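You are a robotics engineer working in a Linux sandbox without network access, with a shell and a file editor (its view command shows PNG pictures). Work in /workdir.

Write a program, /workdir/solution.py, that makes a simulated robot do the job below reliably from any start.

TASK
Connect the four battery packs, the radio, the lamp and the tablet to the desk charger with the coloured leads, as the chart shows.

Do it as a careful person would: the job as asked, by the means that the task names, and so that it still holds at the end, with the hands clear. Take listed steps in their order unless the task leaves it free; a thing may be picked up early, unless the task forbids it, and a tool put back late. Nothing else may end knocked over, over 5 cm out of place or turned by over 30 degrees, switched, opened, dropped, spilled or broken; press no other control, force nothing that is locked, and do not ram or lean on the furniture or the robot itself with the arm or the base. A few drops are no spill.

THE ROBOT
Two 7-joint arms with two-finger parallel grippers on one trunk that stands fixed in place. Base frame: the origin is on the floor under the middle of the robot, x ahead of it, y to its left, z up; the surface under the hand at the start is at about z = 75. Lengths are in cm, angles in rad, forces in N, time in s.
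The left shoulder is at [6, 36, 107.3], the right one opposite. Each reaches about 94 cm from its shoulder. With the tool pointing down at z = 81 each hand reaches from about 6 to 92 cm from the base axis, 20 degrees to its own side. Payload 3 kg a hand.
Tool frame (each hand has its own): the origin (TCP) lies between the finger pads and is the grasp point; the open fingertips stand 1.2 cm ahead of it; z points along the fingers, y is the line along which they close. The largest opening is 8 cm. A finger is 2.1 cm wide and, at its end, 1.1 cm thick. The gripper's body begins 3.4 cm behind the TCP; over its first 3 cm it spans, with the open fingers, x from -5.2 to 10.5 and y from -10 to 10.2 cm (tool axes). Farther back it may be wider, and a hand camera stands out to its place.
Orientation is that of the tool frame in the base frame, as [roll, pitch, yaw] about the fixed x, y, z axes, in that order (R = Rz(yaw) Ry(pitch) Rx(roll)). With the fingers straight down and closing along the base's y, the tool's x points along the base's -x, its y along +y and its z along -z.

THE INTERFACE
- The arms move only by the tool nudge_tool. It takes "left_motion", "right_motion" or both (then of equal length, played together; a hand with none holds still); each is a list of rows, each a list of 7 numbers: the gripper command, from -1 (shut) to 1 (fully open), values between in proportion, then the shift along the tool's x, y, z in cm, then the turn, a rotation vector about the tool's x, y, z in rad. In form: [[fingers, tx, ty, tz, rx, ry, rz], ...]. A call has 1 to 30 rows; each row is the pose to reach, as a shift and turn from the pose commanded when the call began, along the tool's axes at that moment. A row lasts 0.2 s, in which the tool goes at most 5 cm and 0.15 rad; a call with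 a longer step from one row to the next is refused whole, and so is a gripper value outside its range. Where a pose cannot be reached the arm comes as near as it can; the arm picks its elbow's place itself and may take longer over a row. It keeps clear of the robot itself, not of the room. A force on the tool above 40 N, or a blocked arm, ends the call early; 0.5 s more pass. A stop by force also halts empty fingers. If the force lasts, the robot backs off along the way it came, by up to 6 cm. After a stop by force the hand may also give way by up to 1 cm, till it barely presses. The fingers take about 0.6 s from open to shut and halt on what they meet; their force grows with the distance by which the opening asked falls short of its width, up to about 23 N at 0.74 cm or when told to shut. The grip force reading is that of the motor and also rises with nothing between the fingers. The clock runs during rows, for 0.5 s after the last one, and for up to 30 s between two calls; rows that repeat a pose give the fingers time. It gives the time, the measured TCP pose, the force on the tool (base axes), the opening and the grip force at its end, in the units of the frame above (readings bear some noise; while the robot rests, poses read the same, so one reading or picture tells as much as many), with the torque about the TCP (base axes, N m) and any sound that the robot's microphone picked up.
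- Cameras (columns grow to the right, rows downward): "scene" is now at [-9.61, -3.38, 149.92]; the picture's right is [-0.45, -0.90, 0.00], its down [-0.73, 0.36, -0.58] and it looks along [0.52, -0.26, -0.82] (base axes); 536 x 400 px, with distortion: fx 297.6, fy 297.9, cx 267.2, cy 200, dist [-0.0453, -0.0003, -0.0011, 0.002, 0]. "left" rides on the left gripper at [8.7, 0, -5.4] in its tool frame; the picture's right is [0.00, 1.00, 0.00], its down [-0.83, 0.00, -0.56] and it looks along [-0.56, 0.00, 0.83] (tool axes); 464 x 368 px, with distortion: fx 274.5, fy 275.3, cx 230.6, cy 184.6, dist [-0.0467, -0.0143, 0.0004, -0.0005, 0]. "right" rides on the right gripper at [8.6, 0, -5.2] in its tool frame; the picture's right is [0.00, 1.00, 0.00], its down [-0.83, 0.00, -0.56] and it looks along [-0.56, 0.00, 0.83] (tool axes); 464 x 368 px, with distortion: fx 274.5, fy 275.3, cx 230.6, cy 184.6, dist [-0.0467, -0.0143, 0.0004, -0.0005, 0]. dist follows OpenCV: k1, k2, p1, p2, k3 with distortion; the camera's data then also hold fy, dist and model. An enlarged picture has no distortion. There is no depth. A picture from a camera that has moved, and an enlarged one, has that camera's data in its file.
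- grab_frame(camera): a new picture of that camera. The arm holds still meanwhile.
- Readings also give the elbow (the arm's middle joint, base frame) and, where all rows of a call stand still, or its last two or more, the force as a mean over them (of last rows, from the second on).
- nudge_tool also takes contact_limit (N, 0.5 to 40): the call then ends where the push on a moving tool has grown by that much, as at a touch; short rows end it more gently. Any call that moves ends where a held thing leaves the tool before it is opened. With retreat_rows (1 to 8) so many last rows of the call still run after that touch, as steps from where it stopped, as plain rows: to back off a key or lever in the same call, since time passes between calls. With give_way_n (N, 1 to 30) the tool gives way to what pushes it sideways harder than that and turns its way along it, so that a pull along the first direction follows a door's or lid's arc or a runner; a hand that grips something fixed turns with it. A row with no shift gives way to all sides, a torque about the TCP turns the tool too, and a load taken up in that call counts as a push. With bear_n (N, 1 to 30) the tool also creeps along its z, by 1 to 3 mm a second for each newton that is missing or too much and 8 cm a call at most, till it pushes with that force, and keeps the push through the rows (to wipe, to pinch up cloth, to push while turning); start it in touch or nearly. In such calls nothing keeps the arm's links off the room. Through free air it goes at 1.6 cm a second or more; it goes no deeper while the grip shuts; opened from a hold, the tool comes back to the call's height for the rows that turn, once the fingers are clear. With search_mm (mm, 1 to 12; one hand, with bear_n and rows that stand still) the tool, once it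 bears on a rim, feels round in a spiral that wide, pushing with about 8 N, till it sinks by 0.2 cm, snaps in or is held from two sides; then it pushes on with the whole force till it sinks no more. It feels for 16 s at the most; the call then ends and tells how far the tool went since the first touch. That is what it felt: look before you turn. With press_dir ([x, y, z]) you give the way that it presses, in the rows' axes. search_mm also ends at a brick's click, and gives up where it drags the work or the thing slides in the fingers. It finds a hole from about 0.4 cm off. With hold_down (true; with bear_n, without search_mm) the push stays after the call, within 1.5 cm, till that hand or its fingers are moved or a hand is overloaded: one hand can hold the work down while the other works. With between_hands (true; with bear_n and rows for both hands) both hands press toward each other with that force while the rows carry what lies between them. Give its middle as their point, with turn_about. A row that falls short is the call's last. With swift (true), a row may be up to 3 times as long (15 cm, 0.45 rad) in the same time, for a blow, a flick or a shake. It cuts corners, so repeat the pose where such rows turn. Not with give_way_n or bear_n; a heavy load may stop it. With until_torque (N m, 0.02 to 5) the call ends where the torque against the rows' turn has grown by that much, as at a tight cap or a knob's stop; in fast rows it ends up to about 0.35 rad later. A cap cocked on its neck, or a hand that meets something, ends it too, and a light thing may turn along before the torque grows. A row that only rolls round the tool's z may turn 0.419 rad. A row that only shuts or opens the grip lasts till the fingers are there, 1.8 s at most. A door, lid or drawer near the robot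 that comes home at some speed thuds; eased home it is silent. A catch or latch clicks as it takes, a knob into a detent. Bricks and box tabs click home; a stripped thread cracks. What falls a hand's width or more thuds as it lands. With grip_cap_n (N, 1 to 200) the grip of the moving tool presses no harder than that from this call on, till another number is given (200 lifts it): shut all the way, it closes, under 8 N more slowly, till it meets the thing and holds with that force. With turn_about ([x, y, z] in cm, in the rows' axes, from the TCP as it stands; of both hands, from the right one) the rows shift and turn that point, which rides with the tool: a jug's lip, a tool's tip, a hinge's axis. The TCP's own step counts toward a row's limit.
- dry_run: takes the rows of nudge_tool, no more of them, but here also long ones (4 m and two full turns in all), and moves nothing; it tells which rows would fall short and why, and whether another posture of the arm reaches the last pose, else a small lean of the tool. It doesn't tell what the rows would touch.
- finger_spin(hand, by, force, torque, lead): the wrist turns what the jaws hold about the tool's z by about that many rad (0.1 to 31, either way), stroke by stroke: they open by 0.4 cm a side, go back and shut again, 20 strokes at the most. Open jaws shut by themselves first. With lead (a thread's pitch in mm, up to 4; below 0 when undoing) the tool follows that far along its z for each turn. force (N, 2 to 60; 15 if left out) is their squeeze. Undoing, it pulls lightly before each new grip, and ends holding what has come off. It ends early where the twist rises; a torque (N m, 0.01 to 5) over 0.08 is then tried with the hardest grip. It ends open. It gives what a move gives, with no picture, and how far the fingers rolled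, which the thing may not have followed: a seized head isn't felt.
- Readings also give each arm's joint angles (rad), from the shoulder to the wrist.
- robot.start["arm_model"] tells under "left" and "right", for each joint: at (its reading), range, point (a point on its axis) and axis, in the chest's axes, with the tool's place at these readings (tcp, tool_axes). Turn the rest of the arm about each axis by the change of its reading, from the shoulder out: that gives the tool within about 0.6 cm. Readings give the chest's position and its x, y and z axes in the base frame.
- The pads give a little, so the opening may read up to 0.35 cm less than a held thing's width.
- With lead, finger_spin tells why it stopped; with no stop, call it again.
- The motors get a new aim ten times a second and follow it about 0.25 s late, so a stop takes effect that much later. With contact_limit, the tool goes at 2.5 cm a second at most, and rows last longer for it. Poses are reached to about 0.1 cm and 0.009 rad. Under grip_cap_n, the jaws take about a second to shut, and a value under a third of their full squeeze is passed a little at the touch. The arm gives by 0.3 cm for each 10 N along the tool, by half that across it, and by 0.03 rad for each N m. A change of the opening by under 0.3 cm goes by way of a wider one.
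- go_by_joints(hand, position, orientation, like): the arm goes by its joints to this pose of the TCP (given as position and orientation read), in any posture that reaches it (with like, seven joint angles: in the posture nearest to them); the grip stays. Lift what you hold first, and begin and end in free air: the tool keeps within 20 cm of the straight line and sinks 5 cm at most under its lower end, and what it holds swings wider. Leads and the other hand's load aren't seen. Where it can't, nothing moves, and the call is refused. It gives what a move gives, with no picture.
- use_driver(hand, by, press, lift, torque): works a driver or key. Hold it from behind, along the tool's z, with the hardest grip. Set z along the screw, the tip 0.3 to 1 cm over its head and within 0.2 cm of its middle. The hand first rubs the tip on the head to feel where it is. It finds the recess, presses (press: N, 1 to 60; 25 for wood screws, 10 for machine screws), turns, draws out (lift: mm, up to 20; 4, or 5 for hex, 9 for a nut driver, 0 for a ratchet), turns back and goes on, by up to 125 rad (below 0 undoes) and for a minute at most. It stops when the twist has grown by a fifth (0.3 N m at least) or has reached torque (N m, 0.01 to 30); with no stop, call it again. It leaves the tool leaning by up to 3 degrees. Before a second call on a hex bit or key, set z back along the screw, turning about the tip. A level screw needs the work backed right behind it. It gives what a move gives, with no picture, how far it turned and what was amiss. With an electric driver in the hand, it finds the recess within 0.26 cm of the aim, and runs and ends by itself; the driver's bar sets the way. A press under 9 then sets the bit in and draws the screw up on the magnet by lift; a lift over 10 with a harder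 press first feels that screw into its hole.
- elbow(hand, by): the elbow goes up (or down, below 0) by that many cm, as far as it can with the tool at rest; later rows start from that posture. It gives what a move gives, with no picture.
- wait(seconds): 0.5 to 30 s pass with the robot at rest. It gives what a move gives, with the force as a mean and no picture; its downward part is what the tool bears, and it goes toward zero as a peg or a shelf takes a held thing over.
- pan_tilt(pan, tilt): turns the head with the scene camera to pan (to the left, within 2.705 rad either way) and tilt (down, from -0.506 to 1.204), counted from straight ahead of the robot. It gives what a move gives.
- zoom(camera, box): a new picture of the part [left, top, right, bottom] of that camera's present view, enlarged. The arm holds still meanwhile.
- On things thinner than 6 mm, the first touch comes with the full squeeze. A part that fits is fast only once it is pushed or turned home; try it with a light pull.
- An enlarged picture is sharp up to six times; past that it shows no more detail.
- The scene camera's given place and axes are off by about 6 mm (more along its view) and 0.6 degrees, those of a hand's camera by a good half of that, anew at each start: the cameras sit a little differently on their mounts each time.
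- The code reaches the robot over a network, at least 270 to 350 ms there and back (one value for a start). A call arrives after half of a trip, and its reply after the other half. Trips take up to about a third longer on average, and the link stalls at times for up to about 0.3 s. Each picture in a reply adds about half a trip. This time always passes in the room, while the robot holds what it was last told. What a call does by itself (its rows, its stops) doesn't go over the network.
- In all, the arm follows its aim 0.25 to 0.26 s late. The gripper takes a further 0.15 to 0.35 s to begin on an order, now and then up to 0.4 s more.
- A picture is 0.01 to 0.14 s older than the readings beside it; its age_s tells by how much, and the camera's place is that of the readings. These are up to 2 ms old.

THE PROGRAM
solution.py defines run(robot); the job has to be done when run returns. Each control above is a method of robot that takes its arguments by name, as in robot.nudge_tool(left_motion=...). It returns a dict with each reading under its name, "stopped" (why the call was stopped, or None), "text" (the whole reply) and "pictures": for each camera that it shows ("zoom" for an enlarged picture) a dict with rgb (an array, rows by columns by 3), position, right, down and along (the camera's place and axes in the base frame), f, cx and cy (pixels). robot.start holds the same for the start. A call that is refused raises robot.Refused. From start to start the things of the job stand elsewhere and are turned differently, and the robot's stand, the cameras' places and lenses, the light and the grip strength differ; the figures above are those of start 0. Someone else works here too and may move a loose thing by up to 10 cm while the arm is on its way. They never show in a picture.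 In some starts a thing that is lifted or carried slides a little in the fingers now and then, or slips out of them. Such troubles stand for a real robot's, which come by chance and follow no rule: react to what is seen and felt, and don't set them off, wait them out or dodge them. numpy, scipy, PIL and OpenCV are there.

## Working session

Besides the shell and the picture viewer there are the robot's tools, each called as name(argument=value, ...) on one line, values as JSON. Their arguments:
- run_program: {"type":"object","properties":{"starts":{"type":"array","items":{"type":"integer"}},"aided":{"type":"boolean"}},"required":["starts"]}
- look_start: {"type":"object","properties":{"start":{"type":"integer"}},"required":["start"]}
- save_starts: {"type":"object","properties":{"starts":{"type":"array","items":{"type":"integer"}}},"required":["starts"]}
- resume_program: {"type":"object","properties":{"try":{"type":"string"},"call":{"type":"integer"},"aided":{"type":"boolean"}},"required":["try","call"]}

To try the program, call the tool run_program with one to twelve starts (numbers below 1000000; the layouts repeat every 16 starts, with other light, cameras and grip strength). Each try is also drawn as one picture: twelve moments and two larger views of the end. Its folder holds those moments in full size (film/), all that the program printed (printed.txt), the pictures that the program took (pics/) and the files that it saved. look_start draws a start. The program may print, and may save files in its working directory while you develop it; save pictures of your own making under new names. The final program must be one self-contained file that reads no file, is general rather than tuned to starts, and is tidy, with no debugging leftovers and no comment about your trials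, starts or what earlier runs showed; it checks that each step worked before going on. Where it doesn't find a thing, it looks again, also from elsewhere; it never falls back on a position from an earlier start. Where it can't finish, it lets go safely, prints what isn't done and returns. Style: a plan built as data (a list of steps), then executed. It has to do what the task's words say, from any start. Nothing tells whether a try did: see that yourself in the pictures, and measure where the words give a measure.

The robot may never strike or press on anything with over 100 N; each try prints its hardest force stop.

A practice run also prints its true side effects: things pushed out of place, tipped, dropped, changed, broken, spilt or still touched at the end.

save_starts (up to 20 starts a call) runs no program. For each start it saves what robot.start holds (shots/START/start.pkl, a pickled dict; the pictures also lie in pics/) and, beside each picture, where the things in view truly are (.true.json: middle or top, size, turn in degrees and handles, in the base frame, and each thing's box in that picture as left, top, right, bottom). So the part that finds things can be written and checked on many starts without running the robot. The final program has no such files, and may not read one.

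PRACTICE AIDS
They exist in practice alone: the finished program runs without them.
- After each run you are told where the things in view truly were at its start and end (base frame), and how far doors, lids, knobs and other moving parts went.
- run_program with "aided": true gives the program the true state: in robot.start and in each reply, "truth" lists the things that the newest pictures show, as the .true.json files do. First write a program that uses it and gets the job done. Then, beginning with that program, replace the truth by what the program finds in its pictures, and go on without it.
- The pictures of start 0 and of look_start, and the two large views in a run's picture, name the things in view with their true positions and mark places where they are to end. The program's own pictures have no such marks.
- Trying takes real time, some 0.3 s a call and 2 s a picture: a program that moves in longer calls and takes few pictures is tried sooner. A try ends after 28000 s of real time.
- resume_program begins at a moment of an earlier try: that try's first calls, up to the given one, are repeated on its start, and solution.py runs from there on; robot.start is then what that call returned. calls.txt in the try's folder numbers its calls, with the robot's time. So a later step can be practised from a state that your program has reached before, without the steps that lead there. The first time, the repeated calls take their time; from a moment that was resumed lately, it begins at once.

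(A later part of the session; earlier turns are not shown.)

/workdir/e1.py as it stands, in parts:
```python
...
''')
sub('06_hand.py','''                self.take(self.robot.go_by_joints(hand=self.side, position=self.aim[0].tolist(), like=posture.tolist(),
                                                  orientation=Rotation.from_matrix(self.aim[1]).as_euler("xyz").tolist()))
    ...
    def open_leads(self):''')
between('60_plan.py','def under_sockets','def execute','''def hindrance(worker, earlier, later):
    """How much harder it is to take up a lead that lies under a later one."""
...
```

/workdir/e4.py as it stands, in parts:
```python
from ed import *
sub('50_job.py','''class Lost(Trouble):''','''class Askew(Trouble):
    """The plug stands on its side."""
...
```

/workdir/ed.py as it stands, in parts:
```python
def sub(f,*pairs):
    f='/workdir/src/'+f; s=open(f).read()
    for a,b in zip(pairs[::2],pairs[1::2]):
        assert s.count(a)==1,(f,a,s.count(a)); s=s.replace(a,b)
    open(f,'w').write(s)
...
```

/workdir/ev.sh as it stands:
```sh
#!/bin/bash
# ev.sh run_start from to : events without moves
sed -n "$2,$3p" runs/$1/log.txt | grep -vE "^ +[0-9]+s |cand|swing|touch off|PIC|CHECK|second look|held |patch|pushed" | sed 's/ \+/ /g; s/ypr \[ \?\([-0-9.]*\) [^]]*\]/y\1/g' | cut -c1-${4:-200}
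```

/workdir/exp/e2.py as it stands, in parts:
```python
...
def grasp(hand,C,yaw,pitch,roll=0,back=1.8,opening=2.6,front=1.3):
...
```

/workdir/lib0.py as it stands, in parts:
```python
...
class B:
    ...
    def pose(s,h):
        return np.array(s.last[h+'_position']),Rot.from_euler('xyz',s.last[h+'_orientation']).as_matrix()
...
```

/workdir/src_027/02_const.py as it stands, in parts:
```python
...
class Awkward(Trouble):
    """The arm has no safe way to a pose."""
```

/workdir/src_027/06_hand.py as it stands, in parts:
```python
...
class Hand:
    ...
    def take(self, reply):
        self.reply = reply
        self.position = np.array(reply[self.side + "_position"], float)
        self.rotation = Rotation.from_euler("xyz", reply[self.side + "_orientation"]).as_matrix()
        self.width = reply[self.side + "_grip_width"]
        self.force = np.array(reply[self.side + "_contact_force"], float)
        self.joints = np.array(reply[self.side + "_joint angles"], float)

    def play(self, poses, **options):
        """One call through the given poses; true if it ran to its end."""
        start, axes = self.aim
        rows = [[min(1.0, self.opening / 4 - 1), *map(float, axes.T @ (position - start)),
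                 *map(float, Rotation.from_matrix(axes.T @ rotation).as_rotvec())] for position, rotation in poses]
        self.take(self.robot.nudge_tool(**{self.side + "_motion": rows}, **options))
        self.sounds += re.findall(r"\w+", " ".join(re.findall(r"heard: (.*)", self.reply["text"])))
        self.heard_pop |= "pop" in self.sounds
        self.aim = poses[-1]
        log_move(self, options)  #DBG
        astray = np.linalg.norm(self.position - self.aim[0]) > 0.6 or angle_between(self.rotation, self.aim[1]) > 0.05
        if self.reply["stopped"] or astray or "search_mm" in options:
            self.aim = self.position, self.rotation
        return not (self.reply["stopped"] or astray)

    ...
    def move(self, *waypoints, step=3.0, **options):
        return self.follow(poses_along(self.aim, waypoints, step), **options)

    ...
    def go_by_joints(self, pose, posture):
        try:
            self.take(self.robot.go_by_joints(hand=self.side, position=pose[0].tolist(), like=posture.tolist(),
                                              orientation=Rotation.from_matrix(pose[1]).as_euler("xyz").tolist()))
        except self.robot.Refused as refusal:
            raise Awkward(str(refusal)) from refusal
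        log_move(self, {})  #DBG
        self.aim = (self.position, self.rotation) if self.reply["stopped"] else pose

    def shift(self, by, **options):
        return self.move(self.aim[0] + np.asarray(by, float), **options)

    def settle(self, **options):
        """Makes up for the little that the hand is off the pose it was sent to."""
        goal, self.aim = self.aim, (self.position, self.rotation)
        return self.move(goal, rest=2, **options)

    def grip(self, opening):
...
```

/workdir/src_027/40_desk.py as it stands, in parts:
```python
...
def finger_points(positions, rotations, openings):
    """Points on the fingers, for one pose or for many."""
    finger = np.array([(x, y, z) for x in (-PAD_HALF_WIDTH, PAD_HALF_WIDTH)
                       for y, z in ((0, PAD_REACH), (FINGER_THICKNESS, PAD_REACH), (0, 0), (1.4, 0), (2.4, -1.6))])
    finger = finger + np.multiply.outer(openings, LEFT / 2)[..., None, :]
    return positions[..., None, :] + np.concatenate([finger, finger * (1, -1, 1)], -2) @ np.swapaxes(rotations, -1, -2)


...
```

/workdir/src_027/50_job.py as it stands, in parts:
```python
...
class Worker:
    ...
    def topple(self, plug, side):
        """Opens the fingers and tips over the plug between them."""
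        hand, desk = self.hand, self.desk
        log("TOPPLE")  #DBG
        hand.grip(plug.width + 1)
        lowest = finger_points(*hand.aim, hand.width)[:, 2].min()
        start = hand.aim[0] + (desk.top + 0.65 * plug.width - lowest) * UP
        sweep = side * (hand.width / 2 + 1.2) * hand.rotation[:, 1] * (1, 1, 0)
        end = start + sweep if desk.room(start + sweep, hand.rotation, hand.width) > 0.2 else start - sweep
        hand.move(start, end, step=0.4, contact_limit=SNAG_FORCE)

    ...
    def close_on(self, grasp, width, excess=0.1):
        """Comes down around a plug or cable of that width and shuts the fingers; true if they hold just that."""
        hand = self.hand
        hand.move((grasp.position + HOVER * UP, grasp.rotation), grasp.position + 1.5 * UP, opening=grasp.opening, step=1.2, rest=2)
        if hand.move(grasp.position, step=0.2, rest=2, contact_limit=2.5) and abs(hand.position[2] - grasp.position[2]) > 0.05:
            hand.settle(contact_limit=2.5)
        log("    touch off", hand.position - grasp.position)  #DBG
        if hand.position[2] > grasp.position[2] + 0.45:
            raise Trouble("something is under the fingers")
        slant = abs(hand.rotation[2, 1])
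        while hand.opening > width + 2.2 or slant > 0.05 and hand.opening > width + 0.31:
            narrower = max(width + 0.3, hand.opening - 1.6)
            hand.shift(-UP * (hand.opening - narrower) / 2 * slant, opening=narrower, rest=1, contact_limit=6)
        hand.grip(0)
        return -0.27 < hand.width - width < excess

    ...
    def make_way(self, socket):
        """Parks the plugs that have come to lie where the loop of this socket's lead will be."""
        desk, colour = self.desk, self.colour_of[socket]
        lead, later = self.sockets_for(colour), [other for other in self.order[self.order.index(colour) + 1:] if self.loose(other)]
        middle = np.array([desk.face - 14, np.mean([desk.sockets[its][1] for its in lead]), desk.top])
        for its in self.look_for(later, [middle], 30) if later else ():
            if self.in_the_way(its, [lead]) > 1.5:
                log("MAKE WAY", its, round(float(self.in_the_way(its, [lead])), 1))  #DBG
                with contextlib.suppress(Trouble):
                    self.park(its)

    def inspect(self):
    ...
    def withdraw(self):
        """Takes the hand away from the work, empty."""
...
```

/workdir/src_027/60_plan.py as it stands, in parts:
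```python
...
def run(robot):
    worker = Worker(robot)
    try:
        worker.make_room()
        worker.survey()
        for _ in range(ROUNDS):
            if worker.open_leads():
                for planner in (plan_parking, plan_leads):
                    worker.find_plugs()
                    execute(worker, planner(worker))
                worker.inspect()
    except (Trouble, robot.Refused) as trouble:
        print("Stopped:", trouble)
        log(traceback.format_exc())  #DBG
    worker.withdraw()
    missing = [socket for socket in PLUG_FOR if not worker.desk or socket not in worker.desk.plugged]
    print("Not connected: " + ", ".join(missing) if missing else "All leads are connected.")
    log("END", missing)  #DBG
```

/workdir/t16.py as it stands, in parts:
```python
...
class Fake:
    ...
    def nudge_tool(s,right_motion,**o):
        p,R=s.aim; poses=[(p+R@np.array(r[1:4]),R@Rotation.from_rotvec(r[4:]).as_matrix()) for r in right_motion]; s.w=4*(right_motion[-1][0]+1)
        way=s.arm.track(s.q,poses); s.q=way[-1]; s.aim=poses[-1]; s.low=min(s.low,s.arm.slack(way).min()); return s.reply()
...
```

```bash
cd /workdir && ./ev.sh 027_start155 480 600 | head -50
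```

```text
DONE pack 2
 found {'port 3': yellow round [48.87 -1.38 75.59] y-0.12 m0.89, 'pack 4': yellow round [43.49 -5.27 75.6 ] y0.03 m0.90}
 found {'port 2': blue round [ 52.57 -29.37 75.6 ] y0.29 m0.92, 'pack 1': blue round [ 59.01 -36.38 75.61] y0.14 m0.92}
 found {}
 found {}
 found {'port C': green flat [ 42.04 -31.9 75.5 ] y0.45 m0.93}
MAKE WAY port 2 4.8
STEP slide_back port 2 blue misses 0
 found {'port 2': blue round [ 52.62 -29.37 75.62] y0.29 m0.96, 'pack 1': blue round [ 59.07 -36.38 75.61] y0.14 m0.96}
 grasp blue round [ 52.62 -29.37 75.62] y0.29 m0.96 ([0.0, 0.35, 0.0, 2.3, 0.0, 1.2, -0.3], 0.49)
 grasp blue round [ 52.6 -29.35 75.59] y0.29 m0.92 ([0.0, 0.35, 0.0, 2.3, 0.0, 1.2, -0.3], 0.5)
 spot [ 46.98 -31.6 75.07] from [ 51.47 -29.71 75.61]
STEP deliver port 4 red misses 0
 found {'port 4': red round [ 55.58 -26.15 75.6 ] y0.22 m0.96}
 grasp red round [ 55.58 -26.15 75.6 ] y0.22 m0.96 ([0.0, 0.48, 0.0, 1.85, 0.0, 1.2, 0.0], 0.1)
 grasp red round [ 55.59 -26.13 75.53] y0.22 m0.89 ([0.0, 0.35, 0.0, 2.05, 0.0, 1.2, 0.0], 0.12)
 grasp red round [ 40.25 -13.43 75.61] y0.93 m0.00 ([0.0, 0.2, 0.08, 1.85, 0.0, 1.2, 0.3], 1.59)
 searched ['snap'] [ 0.05 0.07 -0.55]
DONE port 4
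 found {'port 3': yellow round [48.9 -1.4 75.59] y-0.12 m0.90, 'pack 4': yellow round [43.53 -5.27 75.6 ] y0.03 m0.90}
 found {'port 2': blue round [ 50.72 -27.87 75.61] y0.51 m0.92, 'pack 1': blue round [ 59. -36.4 75.62] y0.15 m0.92}
 found {}
 found {}
 found {'port C': green flat [ 42.04 -31.9 75.51] y0.47 m0.93}
MAKE WAY port 2 4.8
STEP slide_back port 2 blue misses 0
 found {'port 2': blue round [ 50.73 -27.84 75.61] y0.52 m0.97, 'pack 1': blue round [ 59.04 -36.37 75.61] y0.16 m0.96}
 grasp blue round [ 50.73 -27.84 75.61] y0.52 m0.97 ([0.0, 0.2, 0.0, 1.85, 0.45, 1.2, 0.0], 0.87)
```

```bash
cd /workdir && cat src/20_sockets.py src/25_survey.py; cat build.py; python build.py final; awk 'length>125 {print FILENAME": "FNR": "length}' solution.py | wc -l;  awk 'length>120' solution.py | wc -l; python build.py
```

```text
# ---------------------------------------------------------------- sockets

SOCKET_OPENINGS = {"round": (0.62, 0.62), "flat": (1.32, 0.54), "small": (0.93, 0.37)}
FACE_STEP = 0.025


def socket_filters(kind):
    """Averaging kernels for the four sides of a socket's light rim and three parts of its dark inside."""
    width, height = SOCKET_OPENINGS[kind]
    y, z = np.meshgrid(np.arange(-36, 37) * FACE_STEP, np.arange(-20, 21) * FACE_STEP, indexing="ij")
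    if kind == "round":
        outside, sideways = np.hypot(y, z) - width / 2, np.abs(y) > np.abs(z)
    else:
        beyond_y, beyond_z = np.abs(y) - width / 2, np.abs(z) - height / 2
        outside, sideways = np.maximum(beyond_y, beyond_z), beyond_y > beyond_z
    rim, inside = (outside > 0.01) & (outside < 0.09), outside < -0.06
    third = (width - 0.12) / 6
    rims = [rim & sideways & (y > 0), rim & sideways & (y < 0), rim & ~sideways & (z > 0), rim & ~sideways & (z < 0)]
    insides = [inside & (y > third), inside & (y < -third), inside & (np.abs(y) <= third)]
    edge = np.exp(-((outside - 0.05) / 0.04) ** 2) - np.exp(-((outside + 0.05) / 0.04) ** 2)
    return [[(m / m.sum()).astype(np.float32) for m in part] for part in (rims, insides)] + [edge - edge.mean()]


def spot_sockets(view, face_x, y_range, z_range):
    """The sockets that one picture shows on the upright plane through the devices' faces."""
    ys, zs = np.arange(*y_range, FACE_STEP), np.arange(*z_range, FACE_STEP)
    ys = ys[view.sample(grid(face_x, ys, zs[[0, -1]]))[1].any(1) & (np.abs(ys - view.position[1]) < 28)]
    if len(ys) < 100:
        return []
    face, seen = view.sample(grid(face_x, ys, zs))
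    seen = ndimage.minimum_filter(seen, (73, 41), mode="constant")
    light = np.log(face.mean(-1) + 6)
    found = []
    for kind in SOCKET_OPENINGS:
        rims, insides, edge = socket_filters(kind)
        score = (np.min([cv2.filter2D(light, -1, k) for k in rims], 0)
                 - np.max([cv2.filter2D(light, -1, k) for k in insides], 0)) * seen
        sharp = cv2.filter2D(light, -1, edge.astype(np.float32))
        for i, j in peaks(score, 0.18, 25):
            near = sharp[i - 4:i + 5, j - 4:j + 5]
            di, dj = ndimage.center_of_mass(np.maximum(near - 0.8 * near.max(), 0) + 1e-9)
            point = np.array([face_x, ys[i] + (di - 4) * FACE_STEP, zs[j] + (dj - 4) * FACE_STEP])
            around = np.concatenate([face[i - 36:i - 30, j - 8:j + 9], face[i + 31:i + 37, j - 8:j + 9]])
            found.append({"kind": kind, "score": score[i, j], "point": point, "view": view,
                          "pixel": view.project(point), "face": np.median(around, (0, 1))})
    found.sort(key=lambda s: -s["score"])
    return [s for n, s in enumerate(found) if all(np.linalg.norm(s["point"] - t["point"]) > 0.9 for t in found[:n])]
def group_sightings(sightings, scatter):
    """Sightings of one socket each, at most `scatter` apart, from left to right; all sockets lie at one height."""
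    heights, scores = np.array([[s["point"][2], s["score"]] for s in sightings]).T
    row = max(heights, key=lambda z: scores[np.abs(heights - z) < 0.35].sum())
    groups = []
    for sighting in sorted(sightings, key=lambda s: -s["score"]):
        if abs(sighting["point"][2] - row) < 0.7:
            group = next((g for g in groups if abs(g[0]["point"][1] - sighting["point"][1]) < 1.3), None)
            if group is None:
                groups.append([sighting])
            elif group[0]["kind"] == sighting["kind"] and np.linalg.norm(group[0]["point"] - sighting["point"]) < scatter:
                group.append(sighting)
    return sorted((g for g in groups if len(g) > 1 and g[0]["score"] > 0.28), key=lambda g: -g[0]["point"][1])


def calibrate(groups, mount):
    """The camera's mount and the sockets' places that explain all sightings best."""
    by_view = {}
    for number, group in enumerate(groups):
        for sighting in group:
            by_view.setdefault(sighting["view"], []).append((number, sighting["pixel"]))

    def misfit(unknowns):
        places = unknowns[6:].reshape(-1, 3)
        parts = [unknowns[:3] / 0.8, unknowns[3:6] / 0.012, (places[:, 0] - places[:, 0].mean()) / 0.1]
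        for view, seen in by_view.items():
            view.set_mount(unknowns[:6])
            points, pixels = places[[n for n, _ in seen]], np.array([p for _, p in seen])
            distance = np.linalg.norm(points - view.position, axis=1)[:, None]
            parts.append(((view.project(points) - pixels) / view.focal * distance).ravel() / 0.02)
        return np.concatenate(parts)

    unknowns = np.r_[mount, np.ravel([np.mean([s["point"] for s in g], 0) for g in groups])]
    scale = np.r_[[0.1] * 3, [0.005] * 3, [0.1] * 3 * len(groups)]
    for loss in ("soft_l1", "cauchy"):
        fit = least_squares(misfit, unknowns, loss=loss, x_scale=scale)
        unknowns = fit.x
    log("calibrate", (unknowns[:6] * [1, 1, 1, 1000, 1000, 1000]), "sd", np.sqrt(np.diag(np.linalg.inv(fit.jac.T @ fit.jac)))[[0, 1, 2, 6, 7, 8]], "res", np.percentile(np.abs(misfit(unknowns)[6 + len(groups):]), [50, 90, 100]) * 0.02)  #DBG
    misfit(unknowns)
    return unknowns[:6], unknowns[6:].reshape(-1, 3)


def name_sockets(groups, places):
    """Names by kind, order and the colour of the face around them; None unless all stand out clearly."""
    counts = {"pack": 4, "port": 4, "usb": 3, "radio": 1, "lamp": 1, "tablet": 1}
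    found = {owner: [] for owner in counts}
    faces = [np.median([s["face"] for s in group], 0) for group in groups]
    for group, place, face in zip(groups, places, faces):
        if group[0]["kind"] == "round":
            owner = "pack" if face[2] > 1.5 * face[0] else "port"
        elif group[0]["kind"] == "flat":
            owner = "usb"
        elif face[0] > 1.6 * face[2]:
            owner = "radio"
        else:
            owner = "lamp" if face.mean() < 0.5 * np.max(np.mean(faces, 1)) else "tablet"
        found[owner].append((sum(s["score"] for s in group), place))
    log("sockets", {k: len(v) for k, v in found.items()}, [len(g) for g in groups], [round(float(g[0]["score"]), 2) for g in groups])  #DBG
    chosen = []
    for owner, count in counts.items():
        ranked = sorted(found[owner], key=lambda socket: -socket[0])
        if len(ranked) < count or len(ranked) > count and ranked[count][0] > 0.6 * ranked[count - 1][0]:
            return None
        row = sorted((place for _, place in ranked[:count]), key=lambda place: -place[1])
        if count > 1 and np.ptp(np.diff(row, axis=0)[:, 1]) > 0.3:
            return None
        chosen += row
    return dict(zip(DEVICES[:4] + PORTS + DEVICES[4:], chosen))


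def find_packs(view):
    """The middle of the blue battery packs' front edge, roughly; None if they aren't in the picture."""
    red, green, blue = np.moveaxis(view.rgb, -1, 0)
    mask = ((blue > 1.5 * red) & (blue > 1.3 * green) & (blue > 35)).astype(np.uint8)
    mask = cv2.morphologyEx(mask, cv2.MORPH_OPEN, np.ones((3, 3)))
    mask = cv2.morphologyEx(mask, cv2.MORPH_CLOSE, np.ones((9, 9)))
    count, labels, stats, _ = cv2.connectedComponentsWithStats(mask)
    for label in 1 + np.argsort(-stats[1:, cv2.CC_STAT_AREA])[:3]:
        rows, cols = np.nonzero(labels == label)
        points = view.on_plane(np.c_[cols, rows], 2, TABLE + 0.5)
        front = np.percentile(points[:, 0], 3)
        right, left = np.percentile(points[points[:, 0] < front + 2.5, 1], [3, 97])
        if 10 < left - right < 16 and rows.min() > 3:
            return np.array([front - 0.3, (left + right) / 2, TABLE])
    return None


# ---------------------------------------------------------------- chart

def chart_row(masks, colours_at):
    """The seven colours of a row from left to right; black takes the place that the others leave."""
    order = sorted(colours_at, key=lambda colour: colours_at[colour][0])
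    spots = np.array([colours_at[colour] for colour in order])
    gaps = np.diff(spots[:, 0])
    pitch = np.median(gaps)
    if np.ptp(spots[:, 1]) > 0.8 * pitch or gaps.min() < 0.7 * pitch or gaps.max() > 2.4 * pitch:
        return None
    free = np.nonzero(gaps > 1.5 * pitch)[0] + 1
    if len(free) == 0:
        darkness = ndimage.uniform_filter(masks["black"], int(pitch))
        first, last = ndimage.map_coordinates(darkness, (spots[[0, -1]] + [(-pitch, 0), (pitch, 0)]).T, order=0)
        free = [0] * int(first > 3 * last + 0.01) + [len(order)] * int(last > 3 * first + 0.01)
    return order[:free[0]] + ["black"] + order[free[0]:] if len(free) == 1 else None


def read_chart(view, middle):
    """{colour: (port, device)} from the chart, whose upper row is the ports and lower row the devices."""
    step = 0.1
    sheet, seen = view.sample(grid(middle[0], middle[1] + np.arange(28, -28, -step), middle[2] + np.arange(16, -12, -step)))
    light = sheet[seen].mean(-1)
    masks = colour_masks(sheet * seen[..., None] + 255.0 * ~seen[..., None],
                         np.median(sheet[seen][light >= np.percentile(light, 70)], 0))
    upper, lower = {}, {}
    for colour in HUES:
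        mask = masks[colour] > 0.35
        labels, count = ndimage.label(ndimage.binary_dilation(mask, iterations=12))
        if count == 0:
            return None
        across, down = np.nonzero(mask & (labels == 1 + np.argmax(ndimage.sum(mask, labels, range(1, count + 1)))))
        top, bottom = np.percentile(down, [0.5, 99.5])
        if (bottom - top) * step < 9:
            return None
        for row, chosen in ((upper, down < top + 2.3 / step), (lower, down > bottom - 3.2 / step)):
            row[colour] = np.array([np.percentile(at[chosen], [4, 96]).mean() for at in (across, down)])
    upper, lower = chart_row(masks, upper), chart_row(masks, lower)
    if upper is None or lower is None or set(upper[:4]) != set(lower[:4]):
        return None
    return {colour: (PORTS[upper.index(colour)], DEVICES[lower.index(colour)]) for colour in COLOURS}
import sys,glob,re
"""build.py [final] [extra files]: concatenate src/*.py into solution.py"""
final='final' in sys.argv
files=sorted(glob.glob('src/*.py'))+[a for a in sys.argv[1:] if a.endswith('.py')]
txt='\n\n\n'.join(open(f).read().strip('\n') for f in files)+'\n'
if final:
    txt='\n'.join(l for l in txt.split('\n') if not l.rstrip().endswith('#DBG'))
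    txt=re.sub(r'\n{4,}','\n\n\n',txt)
open('solution.py','w').write(txt); compile(txt,'solution.py','exec'); print(txt.count('\n'),'lines')
1778 lines
20
36
1837 lines
```

```bash
cd /workdir && cat > e5.py <<'E'
from ed import *
sub('06_hand.py','''    def settle(self, **options):
        """Makes up for the little that the hand is off the pose it was sent to."""
        goal, self.aim = self.aim, (self.position, self.rotation)
        return self.move(goal, rest=2, **options)
''','''    def settle(self, goal=None, **options):
        """Makes up for the little that the hand is off the pose it was sent to, while going on to `goal` if given."""
        (position, rotation), self.aim = self.aim, (self.position, self.rotation)
        return self.move((position if goal is None else goal, rotation), rest=2, **options)
''',
'''        self.take(self.robot.nudge_tool(**{self.side + "_motion": rows}, **options))
''','''        self.order(self.robot.nudge_tool, **{self.side + "_motion": rows}, **options)
''',
'''    def play(self, poses, **options):''','''    def order(self, control, **arguments):
        try:
            self.take(control(**arguments))
        except self.robot.Refused as refusal:
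            raise Awkward(str(refusal)) from refusal

    def play(self, poses, **options):''',
'''        try:
            self.take(self.robot.go_by_joints(hand=self.side, position=pose[0].tolist(), like=posture.tolist(),
                                              orientation=Rotation.from_matrix(pose[1]).as_euler("xyz").tolist()))
        except self.robot.Refused as refusal:
            raise Awkward(str(refusal)) from refusal
''','''        self.order(self.robot.go_by_joints, hand=self.side, position=pose[0].tolist(), like=posture.tolist(),
                   orientation=Rotation.from_matrix(pose[1]).as_euler("xyz").tolist())
''')
sub('50_job.py','''        if hand.move(grasp.position, step=0.2, rest=2, contact_limit=2.5) and abs(hand.position[2] - grasp.position[2]) > 0.05:
''','''        if hand.settle(grasp.position, step=0.2, contact_limit=2.5) and abs(hand.position[2] - grasp.position[2]) > 0.05:
''','''        lowest = finger_points(*hand.aim, hand.width)[:, 2].min()
        hand.shift((self.desk.top''','''        lowest = finger_points(hand.position, hand.rotation, hand.width)[:, 2].min()
        hand.shift((self.desk.top''')
sub('25_survey.py','    count, labels, stats, _ =','    _, labels, stats, _ =')
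sub('60_plan.py','''    worker.withdraw()
''','''    with contextlib.suppress(Trouble):
        worker.withdraw()
''')
E
python e5.py; sed -i 's/\^CAUGHT|/^CAUGHT|^UNTWIST|/' tr.sh; python build.py; python names.py
```

```text
1841 lines
unused log_move options
unused sort_colours mask
never used __repr__
never used run
never used sys
never used time
ATTR? self STEP 688
long lines 11
```

run_program(starts=[146,147,148,149,153,154,159,168,174,176,177,173])

```text
start 146: the program ran to its end; ended at 1477 s after 580 calls; force stops 0; side effects: none; picture: runs/028_start146/film.png
truly, at the start (base frame, cm): yellow charging lead middle [48.9, 5.9, 75.2]; yellow barrel plug middle [60.7, 9.4, 75.5], turned -85.0 degrees; yellow barrel plug middle [61.1, 4.6, 75.5], turned -85.0 degrees; black charging lead middle [56.6, 0.9, 75.2]; black barrel plug middle [69.1, 2.8, 75.5], turned -106.0 degrees; black barrel plug middle [67.8, -1.9, 75.5], turned -106.0 degrees; red charging lead middle [57.1, -18.4, 75.2]; red barrel plug middle [66.8, -10.9, 75.5], turned -64.0 degrees; red barrel plug middle [69.0, -15.2, 75.5], turned -64.0 degrees; blue charging lead middle [56.5, -33.5, 75.6]; blue barrel plug middle [66.7, -26.7, 75.5], turned -72.0 degrees; blue barrel plug middle [68.2, -31.3, 75.5], turned -72.0 degrees; green charging lead middle [50.0, -29.6, 75.2]; green flat plug middle [61.7, -33.3, 75.4], turned -118.0 degrees; green small plug middle [59.3, -37.4, 75.4], turned -118.0 degrees; orange charging lead middle [45.2, -42.3, 75.2]
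truly, at the end (base frame, cm): yellow charging lead middle [59.7, -7.4, 77.0]; yellow barrel plug middle [70.3, -15.3, 78.6], turned -90.0 degrees; yellow barrel plug middle [70.3, -1.5, 78.6], turned -90.0 degrees; black charging lead middle [60.9, -3.9, 76.9]; black barrel plug middle [70.3, 5.3, 78.5], turned -89.0 degrees; black barrel plug middle [70.2, -9.4, 78.5], turned -91.0 degrees; red charging lead middle [59.5, -8.5, 76.5]; red barrel plug middle [70.3, 1.9, 78.6], turned -90.0 degrees; red barrel plug middle [70.3, -18.2, 78.5], turned -90.0 degrees; blue charging lead middle [60.1, -3.1, 78.4]; blue barrel plug middle [70.3, -12.4, 78.6], turned -90.0 degrees; blue barrel plug middle [70.3, 8.7, 78.5], turned -90.0 degrees; green charging lead middle [64.7, -42.2, 77.8]; green flat plug middle [70.3, -27.9, 78.6], turned 91.0 degrees; green small plug middle [70.1, -55.5, 78.6], turned -95.0 degrees; orange charging lead middle [60.2, -34.2, 76.1]
All leads are connected.

start 147: the program ran to its end; ended at 1449 s after 581 calls; force stops 0; side effects: none; picture: runs/028_start147/film.png
truly, at the start (base frame, cm): yellow charging lead middle [44.7, 19.8, 75.4]; yellow barrel plug middle [56.9, 20.3, 75.5], turned -96.0 degrees; yellow barrel plug middle [56.4, 15.7, 75.5], turned -105.0 degrees; black charging lead middle [44.4, 14.1, 75.2]; black barrel plug middle [55.2, 8.5, 75.5], turned -122.0 degrees; black barrel plug middle [52.4, 4.6, 75.5], turned -126.0 degrees; red charging lead middle [40.2, 0.7, 75.2]; red barrel plug middle [52.5, -0.3, 75.5], turned -106.0 degrees; red barrel plug middle [51.2, -4.9, 75.5], turned -106.0 degrees; blue charging lead middle [45.3, -9.3, 75.2]; blue barrel plug middle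 [57.6, -10.0, 75.5], turned -105.0 degrees; blue barrel plug middle [56.4, -14.7, 75.5], turned -105.0 degrees; green charging lead middle [36.0, -24.9, 75.3]; green flat plug middle [46.5, -19.0, 75.4], turned -68.0 degrees; green small plug middle [48.2, -23.4, 75.4], turned -72.0 degrees; orange charging lead middle [37.5, -30.3, 75.2]
truly, at the end (base frame, cm): yellow charging lead middle [50.2, 2.8, 78.0]; yellow barrel plug middle [60.3, -5.3, 78.6], turned -90.0 degrees; yellow barrel plug middle [60.3, 8.5, 78.6], turned -90.0 degrees; black charging lead middle [50.8, 6.1, 77.9]; black barrel plug middle [60.2, 15.2, 78.5], turned -88.0 degrees; black barrel plug middle [60.3, 0.5, 78.6], turned -90.0 degrees; red charging lead middle [49.6, 1.2, 76.5]; red barrel plug middle [60.3, 11.9, 78.6], turned -90.0 degrees; red barrel plug middle [60.3, -8.2, 78.6], turned -90.0 degrees; blue charging lead middle [50.2, 6.9, 77.6]; blue barrel plug middle [60.3, -2.4, 78.6], turned -90.0 degrees; blue barrel plug middle [60.3, 18.7, 78.6], turned -90.0 degrees; green charging lead middle [50.9, -31.0, 76.9]; green flat plug middle [60.3, -17.9, 78.6], turned -90.0 degrees; green small plug middle [60.1, -45.5, 78.6], turned -97.0 degrees; orange charging lead middle [50.1, -24.4, 76.6]
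All leads are connected.

start 148: the program ran to its end; ended at 1475 s after 595 calls; force stops 0; side effects: none; picture: runs/028_start148/film.png
truly, at the start (base frame, cm): yellow charging lead middle [48.3, -2.7, 75.2]; yellow barrel plug middle [60.3, 0.4, 75.5], turned -86.0 degrees; yellow barrel plug middle [60.6, -4.4, 75.5], turned -86.0 degrees; black charging lead middle [50.5, -10.8, 75.2]; black barrel plug middle [62.7, -9.7, 75.5], turned -96.0 degrees; black barrel plug middle [62.2, -14.5, 75.5], turned -96.0 degrees; red charging lead middle [50.4, -20.7, 75.2]; red barrel plug middle [62.6, -21.7, 75.5], turned -106.0 degrees; red barrel plug middle [61.3, -26.3, 75.5], turned -106.0 degrees; blue charging lead middle [48.4, -29.2, 75.2]; blue barrel plug middle [61.0, -30.0, 75.5], turned -95.0 degrees; blue barrel plug middle [59.3, -33.6, 75.5], turned -102.0 degrees; green charging lead middle [51.3, -38.4, 75.2]; green flat plug middle [63.5, -40.7, 75.4], turned -107.0 degrees; green small plug middle [61.5, -44.9, 75.4], turned -113.0 degrees; orange charging lead middle [45.8, -57.5, 75.4]
truly, at the end (base frame, cm): yellow charging lead middle [59.9, -18.3, 76.7]; yellow barrel plug middle [70.3, -25.3, 78.5], turned -89.0 degrees; yellow barrel plug middle [70.3, -11.5, 78.5], turned -90.0 degrees; black charging lead middle [58.9, -11.8, 76.4]; black barrel plug middle [70.3, -4.7, 78.6], turned -90.0 degrees; black barrel plug middle [70.3, -19.5, 78.5], turned -90.0 degrees; red charging lead middle [59.4, -18.5, 76.5]; red barrel plug middle [70.3, -8.1, 78.5], turned -90.0 degrees; red barrel plug middle [70.3, -28.2, 78.5], turned -90.0 degrees; blue charging lead middle [61.3, -11.9, 77.2]; blue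 barrel plug middle [70.3, -22.4, 78.5], turned -90.0 degrees; blue barrel plug middle [70.3, -1.3, 78.6], turned -90.0 degrees; green charging lead middle [60.8, -51.5, 76.5]; green flat plug middle [70.3, -38.0, 78.6], turned -86.0 degrees; green small plug middle [70.1, -65.5, 78.6], turned -96.0 degrees; orange charging lead middle [61.5, -44.0, 76.6]
All leads are connected.

start 149: the program ran to its end; ended at 1501 s after 598 calls; force stops 0; side effects: none; picture: runs/028_start149/film.png
truly, at the start (base frame, cm): yellow charging lead middle [33.9, -7.7, 75.2]; yellow barrel plug middle [46.2, -8.1, 75.6], turned -106.0 degrees; yellow barrel plug middle [45.0, -13.0, 75.6], turned -99.0 degrees; black charging lead middle [47.1, -8.5, 75.2]; black barrel plug middle [58.5, -3.6, 75.5], turned -78.0 degrees; black barrel plug middle [59.4, -8.3, 75.5], turned -78.0 degrees; red charging lead middle [45.7, -16.5, 75.2]; red barrel plug middle [57.7, -13.8, 75.5], turned -89.0 degrees; red barrel plug middle [57.8, -18.6, 75.5], turned -89.0 degrees; blue charging lead middle [40.7, -25.0, 75.2]; blue barrel plug middle [52.4, -28.8, 75.5], turned -120.0 degrees; blue barrel plug middle [50.0, -33.0, 75.5], turned -120.0 degrees; green charging lead middle [41.6, -48.5, 75.2]; green flat plug middle [52.2, -42.2, 75.4], turned -70.0 degrees; green small plug middle [53.7, -46.7, 75.4], turned -70.0 degrees; orange charging lead middle [46.1, -56.1, 75.2]
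truly, at the end (base frame, cm): yellow charging lead middle [49.4, -17.2, 76.7]; yellow barrel plug middle [60.2, -25.3, 78.6], turned -91.0 degrees; yellow barrel plug middle [60.3, -11.5, 78.6], turned -89.0 degrees; black charging lead middle [49.3, -12.5, 76.7]; black barrel plug middle [60.3, -4.7, 78.6], turned -90.0 degrees; black barrel plug middle [60.3, -19.5, 78.7], turned -90.0 degrees; red charging lead middle [49.5, -18.3, 76.5]; red barrel plug middle [60.2, -8.2, 78.6], turned -87.0 degrees; red barrel plug middle [60.3, -28.1, 78.6], turned -92.0 degrees; blue charging lead middle [51.3, -11.9, 77.1]; blue barrel plug middle [60.3, -22.4, 78.5], turned -90.0 degrees; blue barrel plug middle [60.3, -1.3, 78.6], turned -90.0 degrees; green charging lead middle [50.9, -51.2, 76.7]; green flat plug middle [60.3, -37.9, 78.5], turned -90.0 degrees; green small plug middle [60.1, -65.5, 78.6], turned -96.0 degrees; orange charging lead middle [50.2, -44.4, 76.5]
All leads are connected.

start 153: the program ran to its end; ended at 1475 s after 578 calls; force stops 0; side effects: none; picture: runs/028_start153/film.png
truly, at the start (base frame, cm): yellow charging lead middle [37.3, -2.3, 75.2]; yellow barrel plug middle [49.3, 0.3, 75.5], turned -89.0 degrees; yellow barrel plug middle [49.4, -4.5, 75.5], turned -89.0 degrees; black charging lead middle [46.1, -8.2, 75.2]; black barrel plug middle [58.2, -6.0, 75.5], turned -91.0 degrees; black barrel plug middle [58.2, -10.8, 75.5], turned -91.0 degrees; red charging lead middle [45.6, -16.2, 75.2]; red barrel plug middle [57.9, -16.5, 75.5], turned -103.0 degrees; red barrel plug middle [56.9, -21.2, 75.5], turned -103.0 degrees; blue charging lead middle [45.6, -31.0, 75.2]; blue barrel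 plug middle [56.5, -25.3, 75.5], turned -74.0 degrees; blue barrel plug middle [57.8, -29.9, 75.5], turned -74.0 degrees; green charging lead middle [45.9, -46.1, 75.4]; green flat plug middle [56.5, -39.8, 75.5], turned -69.0 degrees; green small plug middle [57.6, -43.6, 75.5], turned -74.0 degrees; orange charging lead middle [46.1, -46.2, 75.4]
truly, at the end (base frame, cm): yellow charging lead middle [49.8, -18.1, 76.9]; yellow barrel plug middle [60.3, -25.3, 78.6], turned -90.0 degrees; yellow barrel plug middle [60.3, -11.5, 78.6], turned -90.0 degrees; black charging lead middle [49.0, -10.9, 76.6]; black barrel plug middle [60.3, -4.7, 78.6], turned -90.0 degrees; black barrel plug middle [60.3, -19.5, 78.6], turned -90.0 degrees; red charging lead middle [49.4, -18.6, 76.6]; red barrel plug middle [60.2, -8.1, 78.5], turned -90.0 degrees; red barrel plug middle [60.3, -28.2, 78.5], turned -90.0 degrees; blue charging lead middle [51.0, -12.6, 77.3]; blue barrel plug middle [60.3, -22.4, 78.5], turned -90.0 degrees; blue barrel plug middle [60.3, -1.3, 78.6], turned -90.0 degrees; green charging lead middle [54.5, -52.3, 77.7]; green flat plug middle [60.3, -37.9, 78.6], turned -89.0 degrees; green small plug middle [60.1, -65.5, 78.6], turned -96.0 degrees; orange charging lead middle [50.2, -44.1, 76.4]
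All leads are connected.

start 154: the program ran to its end; ended at 1473 s after 584 calls; force stops 0; side effects: none; picture: runs/028_start154/film.png
truly, at the start (base frame, cm): yellow charging lead middle [48.3, 24.4, 75.2]; yellow barrel plug middle [60.3, 21.8, 75.5], turned -113.0 degrees; yellow barrel plug middle [58.4, 17.4, 75.5], turned -113.0 degrees; black charging lead middle [44.7, 3.1, 75.3]; black barrel plug middle [53.6, 12.1, 75.5], turned -54.0 degrees; black barrel plug middle [56.0, 7.4, 75.5], turned -57.0 degrees; red charging lead middle [41.3, 1.0, 75.5]; red barrel plug middle [52.7, -2.1, 75.6], turned -103.0 degrees; red barrel plug middle [52.9, 4.0, 75.6], turned -67.0 degrees; blue charging lead middle [46.9, -18.4, 75.2]; blue barrel plug middle [59.2, -19.1, 75.5], turned -105.0 degrees; blue barrel plug middle [58.0, -23.8, 75.5], turned -105.0 degrees; green charging lead middle [38.8, -18.4, 75.3]; green flat plug middle [51.1, -19.3, 75.4], turned -105.0 degrees; green small plug middle [49.6, -23.9, 75.4], turned -105.0 degrees; orange charging lead middle [47.4, -39.3, 75.2]
truly, at the end (base frame, cm): yellow charging lead middle [51.1, 2.9, 77.3]; yellow barrel plug middle [60.3, -5.3, 78.6], turned -91.0 degrees; yellow barrel plug middle [60.1, 8.5, 78.6], turned -90.0 degrees; black charging lead middle [50.3, 5.1, 77.8]; black barrel plug middle [60.3, 15.3, 78.5], turned -90.0 degrees; black barrel plug middle [60.2, 0.6, 78.6], turned -93.0 degrees; red charging lead middle [50.7, 1.8, 76.4]; red barrel plug middle [60.3, -8.1, 78.6], turned -93.0 degrees; red barrel plug middle [60.3, 11.9, 78.6], turned -89.0 degrees; blue charging lead middle [49.9, 6.5, 77.5]; blue barrel plug middle [60.3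, -2.4, 78.6], turned -90.0 degrees; blue barrel plug middle [60.3, 18.7, 78.6], turned -90.0 degrees; green charging lead middle [50.8, -31.2, 76.7]; green flat plug middle [60.3, -17.9, 78.6], turned -89.0 degrees; green small plug middle [60.1, -45.5, 78.6], turned -96.0 degrees; orange charging lead middle [50.2, -24.4, 76.5]
All leads are connected.

start 159: the program ran to its end; ended at 2600 s after 1061 calls; force stops 0; side effects: none; picture: runs/028_start159/film.png
truly, at the start (base frame, cm): yellow charging lead middle [50.8, 4.6, 75.2]; yellow barrel plug middle [63.0, 6.4, 75.5], turned -92.0 degrees; yellow barrel plug middle [62.8, 1.6, 75.5], turned -92.0 degrees; black charging lead middle [47.0, -8.7, 75.4]; black barrel plug middle [57.9, -2.8, 75.6], turned -70.0 degrees; black barrel plug middle [59.1, -7.2, 75.6], turned -71.0 degrees; red charging lead middle [52.8, -8.5, 75.2]; red barrel plug middle [64.2, -13.2, 75.5], turned -125.0 degrees; red barrel plug middle [61.5, -17.1, 75.5], turned -123.0 degrees; blue charging lead middle [47.7, -24.4, 75.2]; blue barrel plug middle [59.6, -21.3, 75.5], turned -86.0 degrees; blue barrel plug middle [59.9, -26.1, 75.5], turned -86.0 degrees; green charging lead middle [44.4, -33.8, 75.3]; green flat plug middle [56.9, -33.6, 75.4], turned -96.0 degrees; green small plug middle [55.4, -38.2, 75.5], turned -101.0 degrees; orange charging lead middle [51.9, -33.5, 75.4]
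truly, at the end (base frame, cm): yellow charging lead middle [54.4, -6.9, 77.6]; yellow barrel plug middle [65.3, -15.3, 78.6], turned -90.0 degrees; yellow barrel plug middle [65.3, -1.5, 78.5], turned -90.0 degrees; black charging lead middle [55.3, -1.7, 77.1]; black barrel plug middle [65.2, 5.3, 78.6], turned -89.0 degrees; black barrel plug middle [65.3, -9.5, 78.6], turned -90.0 degrees; red charging lead middle [56.0, -6.5, 77.9]; red barrel plug middle [65.2, 1.9, 78.6], turned -90.0 degrees; red barrel plug middle [65.3, -18.2, 78.6], turned -90.0 degrees; blue charging lead middle [55.0, -2.7, 77.7]; blue barrel plug middle [65.3, -12.4, 78.6], turned -90.0 degrees; blue barrel plug middle [65.3, 8.7, 78.6], turned -90.0 degrees; green charging lead middle [51.3, -38.8, 76.7]; green flat plug middle [65.3, -27.8, 78.6], turned 89.0 degrees; green small plug middle [51.0, -48.3, 75.5], turned 110.0 degrees; orange charging lead middle [55.5, -35.2, 76.9]
tablet: the plug needs a better grip
tablet: the plug needs a better grip
tablet: the plug needs a better grip
tablet: the plug needs a better grip

start 168: the program ran to its end; ended at 1738 s after 723 calls; force stops 0; side effects: none; picture: runs/028_start168/film.png
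truly, at the start (base frame, cm): yellow charging lead middle [45.0, 11.6, 75.3]; yellow barrel plug middle [56.6, 15.7, 75.5], turned -82.0 degrees; yellow barrel plug middle [57.3, 11.0, 75.6], turned -82.0 degrees; black charging lead middle [40.8, -6.2, 74.9]; black barrel plug middle [53.5, -3.3, 75.5], turned -87.0 degrees; black barrel plug middle [52.1, -9.6, 75.6], turned -89.0 degrees; red charging lead middle [54.6, 7.0, 75.2]; red barrel plug middle [66.4, 3.5, 75.5], turned -118.0 degrees; red barrel plug middle [64.1, -0.8, 75.5], turned -118.0 degrees; blue charging lead middle [51.9, -9.0, 75.2]; blue barrel plug middle [64.0, -8.4, 75.5], turned -101.0 degrees; blue barrel plug middle [63.7, -13.4, 75.5], turned -96.0 degrees; green charging lead middle [51.9, -22.8, 75.3]; green flat plug middle [62.9, -19.6, 75.4], turned -97.0 degrees; green small plug middle [64.8, -24.5, 75.4], turned -87.0 degrees; orange charging lead middle [44.6, -24.9, 75.2]
truly, at the end (base frame, cm): yellow charging lead middle [58.9, 2.6, 76.4]; yellow barrel plug middle [70.3, 8.5, 78.6], turned -90.0 degrees; yellow barrel plug middle [70.3, -5.3, 78.5], turned -90.0 degrees; black charging lead middle [59.3, 9.6, 76.8]; black barrel plug middle [70.3, 0.6, 78.5], turned 89.0 degrees; black barrel plug middle [70.3, 15.3, 78.5], turned 167.0 degrees; red charging lead middle [59.5, 1.2, 76.4]; red barrel plug middle [70.3, 11.9, 78.5], turned -90.0 degrees; red barrel plug middle [70.3, -8.2, 78.6], turned -90.0 degrees; blue charging lead middle [60.6, 7.5, 77.6]; blue barrel plug middle [70.3, -2.4, 78.6], turned -90.0 degrees; blue barrel plug middle [70.3, 18.7, 78.6], turned -90.0 degrees; green charging lead middle [60.7, -31.7, 76.5]; green flat plug middle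 [70.2, -18.1, 78.6], turned -83.0 degrees; green small plug middle [70.1, -45.5, 78.6], turned -96.0 degrees; orange charging lead middle [60.2, -24.2, 76.6]
All leads are connected.

start 174: the program ran to its end; ended at 1688 s after 717 calls; force stops 0; side effects: none; picture: runs/028_start174/film.png
truly, at the start (base frame, cm): yellow charging lead middle [29.6, 4.8, 75.2]; yellow barrel plug middle [39.1, 11.1, 75.5], turned -69.0 degrees; black charging lead middle [31.9, -0.7, 76.4]; black barrel plug middle [43.9, -2.0, 75.5], turned -100.0 degrees; red charging lead middle [41.8, -0.8, 75.2]; red barrel plug middle [53.2, 3.5, 75.5], turned -80.0 degrees; red barrel plug middle [54.1, -1.2, 75.5], turned -80.0 degrees; blue charging lead middle [38.6, -17.9, 75.2]; blue barrel plug middle [50.6, -15.0, 75.5], turned -87.0 degrees; blue barrel plug middle [50.8, -19.8, 75.5], turned -87.0 degrees; green charging lead middle [39.0, -27.9, 75.2]; green flat plug middle [50.9, -24.6, 75.4], turned -86.0 degrees; green small plug middle [51.1, -29.4, 75.4], turned -86.0 degrees; orange charging lead middle [31.2, -36.0, 75.2]; orange flat plug middle [43.5, -36.6, 75.4], turned -104.0 degrees; orange small plug middle [42.2, -41.2, 75.4], turned -104.0 degrees
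truly, at the end (base frame, cm): yellow charging lead middle [44.8, -3.3, 76.9]; yellow barrel plug middle [55.3, -10.3, 78.5], turned -90.0 degrees; yellow barrel plug middle [55.3, 3.5, 78.6], turned -90.0 degrees; black charging lead middle [44.0, 2.4, 76.6]; black barrel plug middle [55.3, 10.3, 78.6], turned -90.0 degrees; black barrel plug middle [55.3, -4.5, 78.6], turned -90.0 degrees; red charging lead middle [44.6, -1.8, 76.8]; red barrel plug middle [55.2, 6.8, 78.6], turned -88.0 degrees; red barrel plug middle [55.2, -13.2, 78.6], turned -90.0 degrees; blue charging lead middle [46.7, 2.9, 77.9]; blue barrel plug middle [55.3, -7.4, 78.6], turned 90.0 degrees; blue barrel plug middle [55.3, 13.7, 78.6], turned 57.0 degrees; green charging lead middle [45.7, -36.5, 76.5]; green flat plug middle [55.2, -23.1, 78.6], turned -85.0 degrees; green small plug middle [55.0, -50.5, 78.6], turned -97.0 degrees; orange charging lead middle [45.1, -29.3, 76.6]
All leads are connected.

start 176: the program ran to its end; ended at 1404 s after 578 calls; force stops 0; side effects: none; picture: runs/028_start176/film.png
truly, at the start (base frame, cm): yellow charging lead middle [34.5, 1.0, 75.2]; yellow barrel plug middle [46.7, 2.2, 75.5], turned -95.0 degrees; yellow barrel plug middle [46.3, -2.6, 75.5], turned -95.0 degrees; black charging lead middle [41.4, -8.7, 75.2]; black barrel plug middle [52.7, -3.7, 75.5], turned -77.0 degrees; black barrel plug middle [53.8, -8.4, 75.5], turned -77.0 degrees; red charging lead middle [37.9, -17.7, 75.2]; red barrel plug middle [49.4, -13.0, 75.5], turned -79.0 degrees; red barrel plug middle [50.1, -17.8, 75.5], turned -80.0 degrees; blue charging lead middle [32.5, -24.7, 75.3]; blue barrel plug middle [44.0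, -26.0, 75.5], turned -111.0 degrees; blue barrel plug middle [44.0, -30.7, 75.5], turned -111.0 degrees; green charging lead middle [41.9, -33.6, 75.2]; green flat plug middle [54.1, -35.8, 75.4], turned -111.0 degrees; green small plug middle [52.2, -40.2, 75.4], turned -112.0 degrees; orange charging lead middle [33.3, -44.0, 75.2]
truly, at the end (base frame, cm): yellow charging lead middle [44.9, -13.4, 77.1]; yellow barrel plug middle [55.3, -20.3, 78.6], turned -90.0 degrees; yellow barrel plug middle [55.3, -6.5, 78.6], turned -90.0 degrees; black charging lead middle [43.9, -7.2, 76.4]; black barrel plug middle [55.3, 0.3, 78.6], turned -90.0 degrees; black barrel plug middle [55.3, -14.5, 78.6], turned -90.0 degrees; red charging lead middle [44.5, -13.6, 76.6]; red barrel plug middle [55.3, -3.1, 78.6], turned -90.0 degrees; red barrel plug middle [55.3, -23.2, 78.5], turned -90.0 degrees; blue charging lead middle [46.4, -7.0, 77.1]; blue barrel plug middle [55.3, -17.4, 78.6], turned -90.0 degrees; blue barrel plug middle [55.3, 3.7, 78.6], turned -89.0 degrees; green charging lead middle [45.9, -46.4, 76.5]; green flat plug middle [55.3, -32.9, 78.5], turned -89.0 degrees; green small plug middle [55.1, -60.5, 78.6], turned -95.0 degrees; orange charging lead middle [45.1, -39.4, 76.6]
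All leads are connected.

start 177: the program ran to its end; ended at 2320 s after 937 calls; force stops 0; side effects: none; picture: runs/028_start177/film.png
truly, at the start (base frame, cm): yellow charging lead middle [43.0, 9.7, 75.2]; yellow barrel plug middle [55.3, 9.3, 75.5], turned -103.0 degrees; yellow barrel plug middle [54.2, 4.6, 75.5], turned -103.0 degrees; black charging lead middle [44.7, -13.6, 75.3]; black barrel plug middle [54.5, -6.2, 75.5], turned -63.0 degrees; black barrel plug middle [56.7, -10.5, 75.5], turned -63.0 degrees; red charging lead middle [33.1, -19.1, 75.3]; red barrel plug middle [45.1, -14.5, 75.5], turned -75.0 degrees; red barrel plug middle [44.5, -19.1, 75.6], turned -69.0 degrees; blue charging lead middle [41.2, -23.9, 75.3]; blue barrel plug middle [52.0, -20.5, 75.5], turned -86.0 degrees; blue barrel plug middle [54.2, -24.5, 75.5], turned -83.0 degrees; green charging lead middle [40.3, -37.5, 75.2]; green flat plug middle [52.5, -35.7, 75.4], turned -93.0 degrees; green small plug middle [52.1, -40.5, 75.4], turned -93.0 degrees; orange charging lead middle [35.2, -54.0, 75.2]
truly, at the end (base frame, cm): yellow charging lead middle [44.8, -12.9, 76.9]; yellow barrel plug middle [55.3, -20.3, 78.6], turned -90.0 degrees; yellow barrel plug middle [55.3, -6.5, 78.6], turned -90.0 degrees; black charging lead middle [44.1, -5.9, 76.6]; black barrel plug middle [55.3, 0.3, 78.6], turned -90.0 degrees; black barrel plug middle [55.3, -14.5, 78.6], turned -91.0 degrees; red charging lead middle [44.4, -12.6, 76.7]; red barrel plug middle [55.3, -3.1, 78.5], turned -90.0 degrees; red barrel plug middle [55.3, -23.2, 78.5], turned -90.0 degrees; blue charging lead middle [46.5, -7.1, 76.8]; blue barrel plug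 middle [55.3, -17.4, 78.5], turned -90.0 degrees; blue barrel plug middle [55.3, 3.7, 78.6], turned -90.0 degrees; green charging lead middle [24.4, -37.3, 74.6]; green flat plug middle [35.0, -29.6, 75.4], turned -61.0 degrees; green small plug middle [33.3, -32.4, 75.8], turned -41.0 degrees; orange charging lead middle [45.0, -39.5, 77.0]
port C: the arm can't get there clear of the wall and of itself
tablet: the arm can't get there clear of the wall and of itself
tablet: the arm can't get there clear of the wall and of itself
port C: the arm can't get there clear of the wall and of itself
tablet: the arm can't get there clear of the wall and of itself
port C: the arm can't get there clear of the wall and of itself
tablet: the arm can't get there clear of the wall and of itself
port C: the arm can't get there clear of the wall and of itself
tablet: the arm can't get there clear of the wall and of itself
port C: the arm can't get there clear of the wall and of itself
Not connected: port C, tablet

start 173: the program ran to its end; ended at 2150 s after 975 calls; force stops 0; side effects: none; picture: runs/028_start173/film.png
truly, at the start (base frame, cm): yellow charging lead middle [54.9, 9.8, 75.2]; yellow barrel plug middle [67.1, 12.1, 75.5], turned -91.0 degrees; yellow barrel plug middle [67.0, 7.3, 75.5], turned -91.0 degrees; black charging lead middle [54.1, 3.4, 75.2]; black barrel plug middle [66.4, 3.8, 75.5], turned -99.0 degrees; black barrel plug middle [65.6, -0.9, 75.5], turned -99.0 degrees; red charging lead middle [55.4, -4.7, 76.5]; red barrel plug middle [67.4, -2.7, 75.5], turned -103.0 degrees; red barrel plug middle [67.1, -7.5, 75.5], turned -46.0 degrees; blue charging lead middle [54.4, -9.7, 75.3]; blue barrel plug middle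 [65.9, -14.3, 75.5], turned -125.0 degrees; blue barrel plug middle [63.1, -18.2, 75.5], turned -123.0 degrees; green charging lead middle [56.8, -29.5, 75.2]; green flat plug middle [69.0, -28.0, 75.4], turned -94.0 degrees; green small plug middle [68.6, -32.8, 75.4], turned -94.0 degrees; orange charging lead middle [52.5, -44.0, 75.2]
truly, at the end (base frame, cm): yellow charging lead middle [64.7, -3.5, 76.8]; yellow barrel plug middle [75.3, -10.3, 78.5], turned -90.0 degrees; yellow barrel plug middle [75.1, 3.5, 78.5], turned -89.0 degrees; black charging lead middle [71.2, 4.3, 78.3]; black barrel plug middle [75.3, 10.4, 78.6], turned -92.0 degrees; black barrel plug middle [75.3, -4.4, 78.6], turned -91.0 degrees; red charging lead middle [64.6, -3.4, 76.3]; red barrel plug middle [75.2, 6.9, 78.5], turned -91.0 degrees; red barrel plug middle [75.3, -13.2, 78.5], turned -90.0 degrees; blue charging lead middle [72.5, 2.9, 78.5]; blue barrel plug middle [75.3, -7.3, 78.6], turned -92.0 degrees; blue barrel plug middle [75.3, 13.7, 78.6], turned -88.0 degrees; green charging lead middle [65.9, -36.2, 76.7]; green flat plug middle [75.3, -22.9, 78.5], turned -89.0 degrees; green small plug middle [75.1, -50.5, 78.6], turned -96.0 degrees; orange charging lead middle [65.2, -29.3, 76.6]
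pack 3: its plug wasn't found
pack 3: its plug wasn't found
pack 3: its plug wasn't found
pack 3: its plug wasn't found
Not connected: pack 3
```

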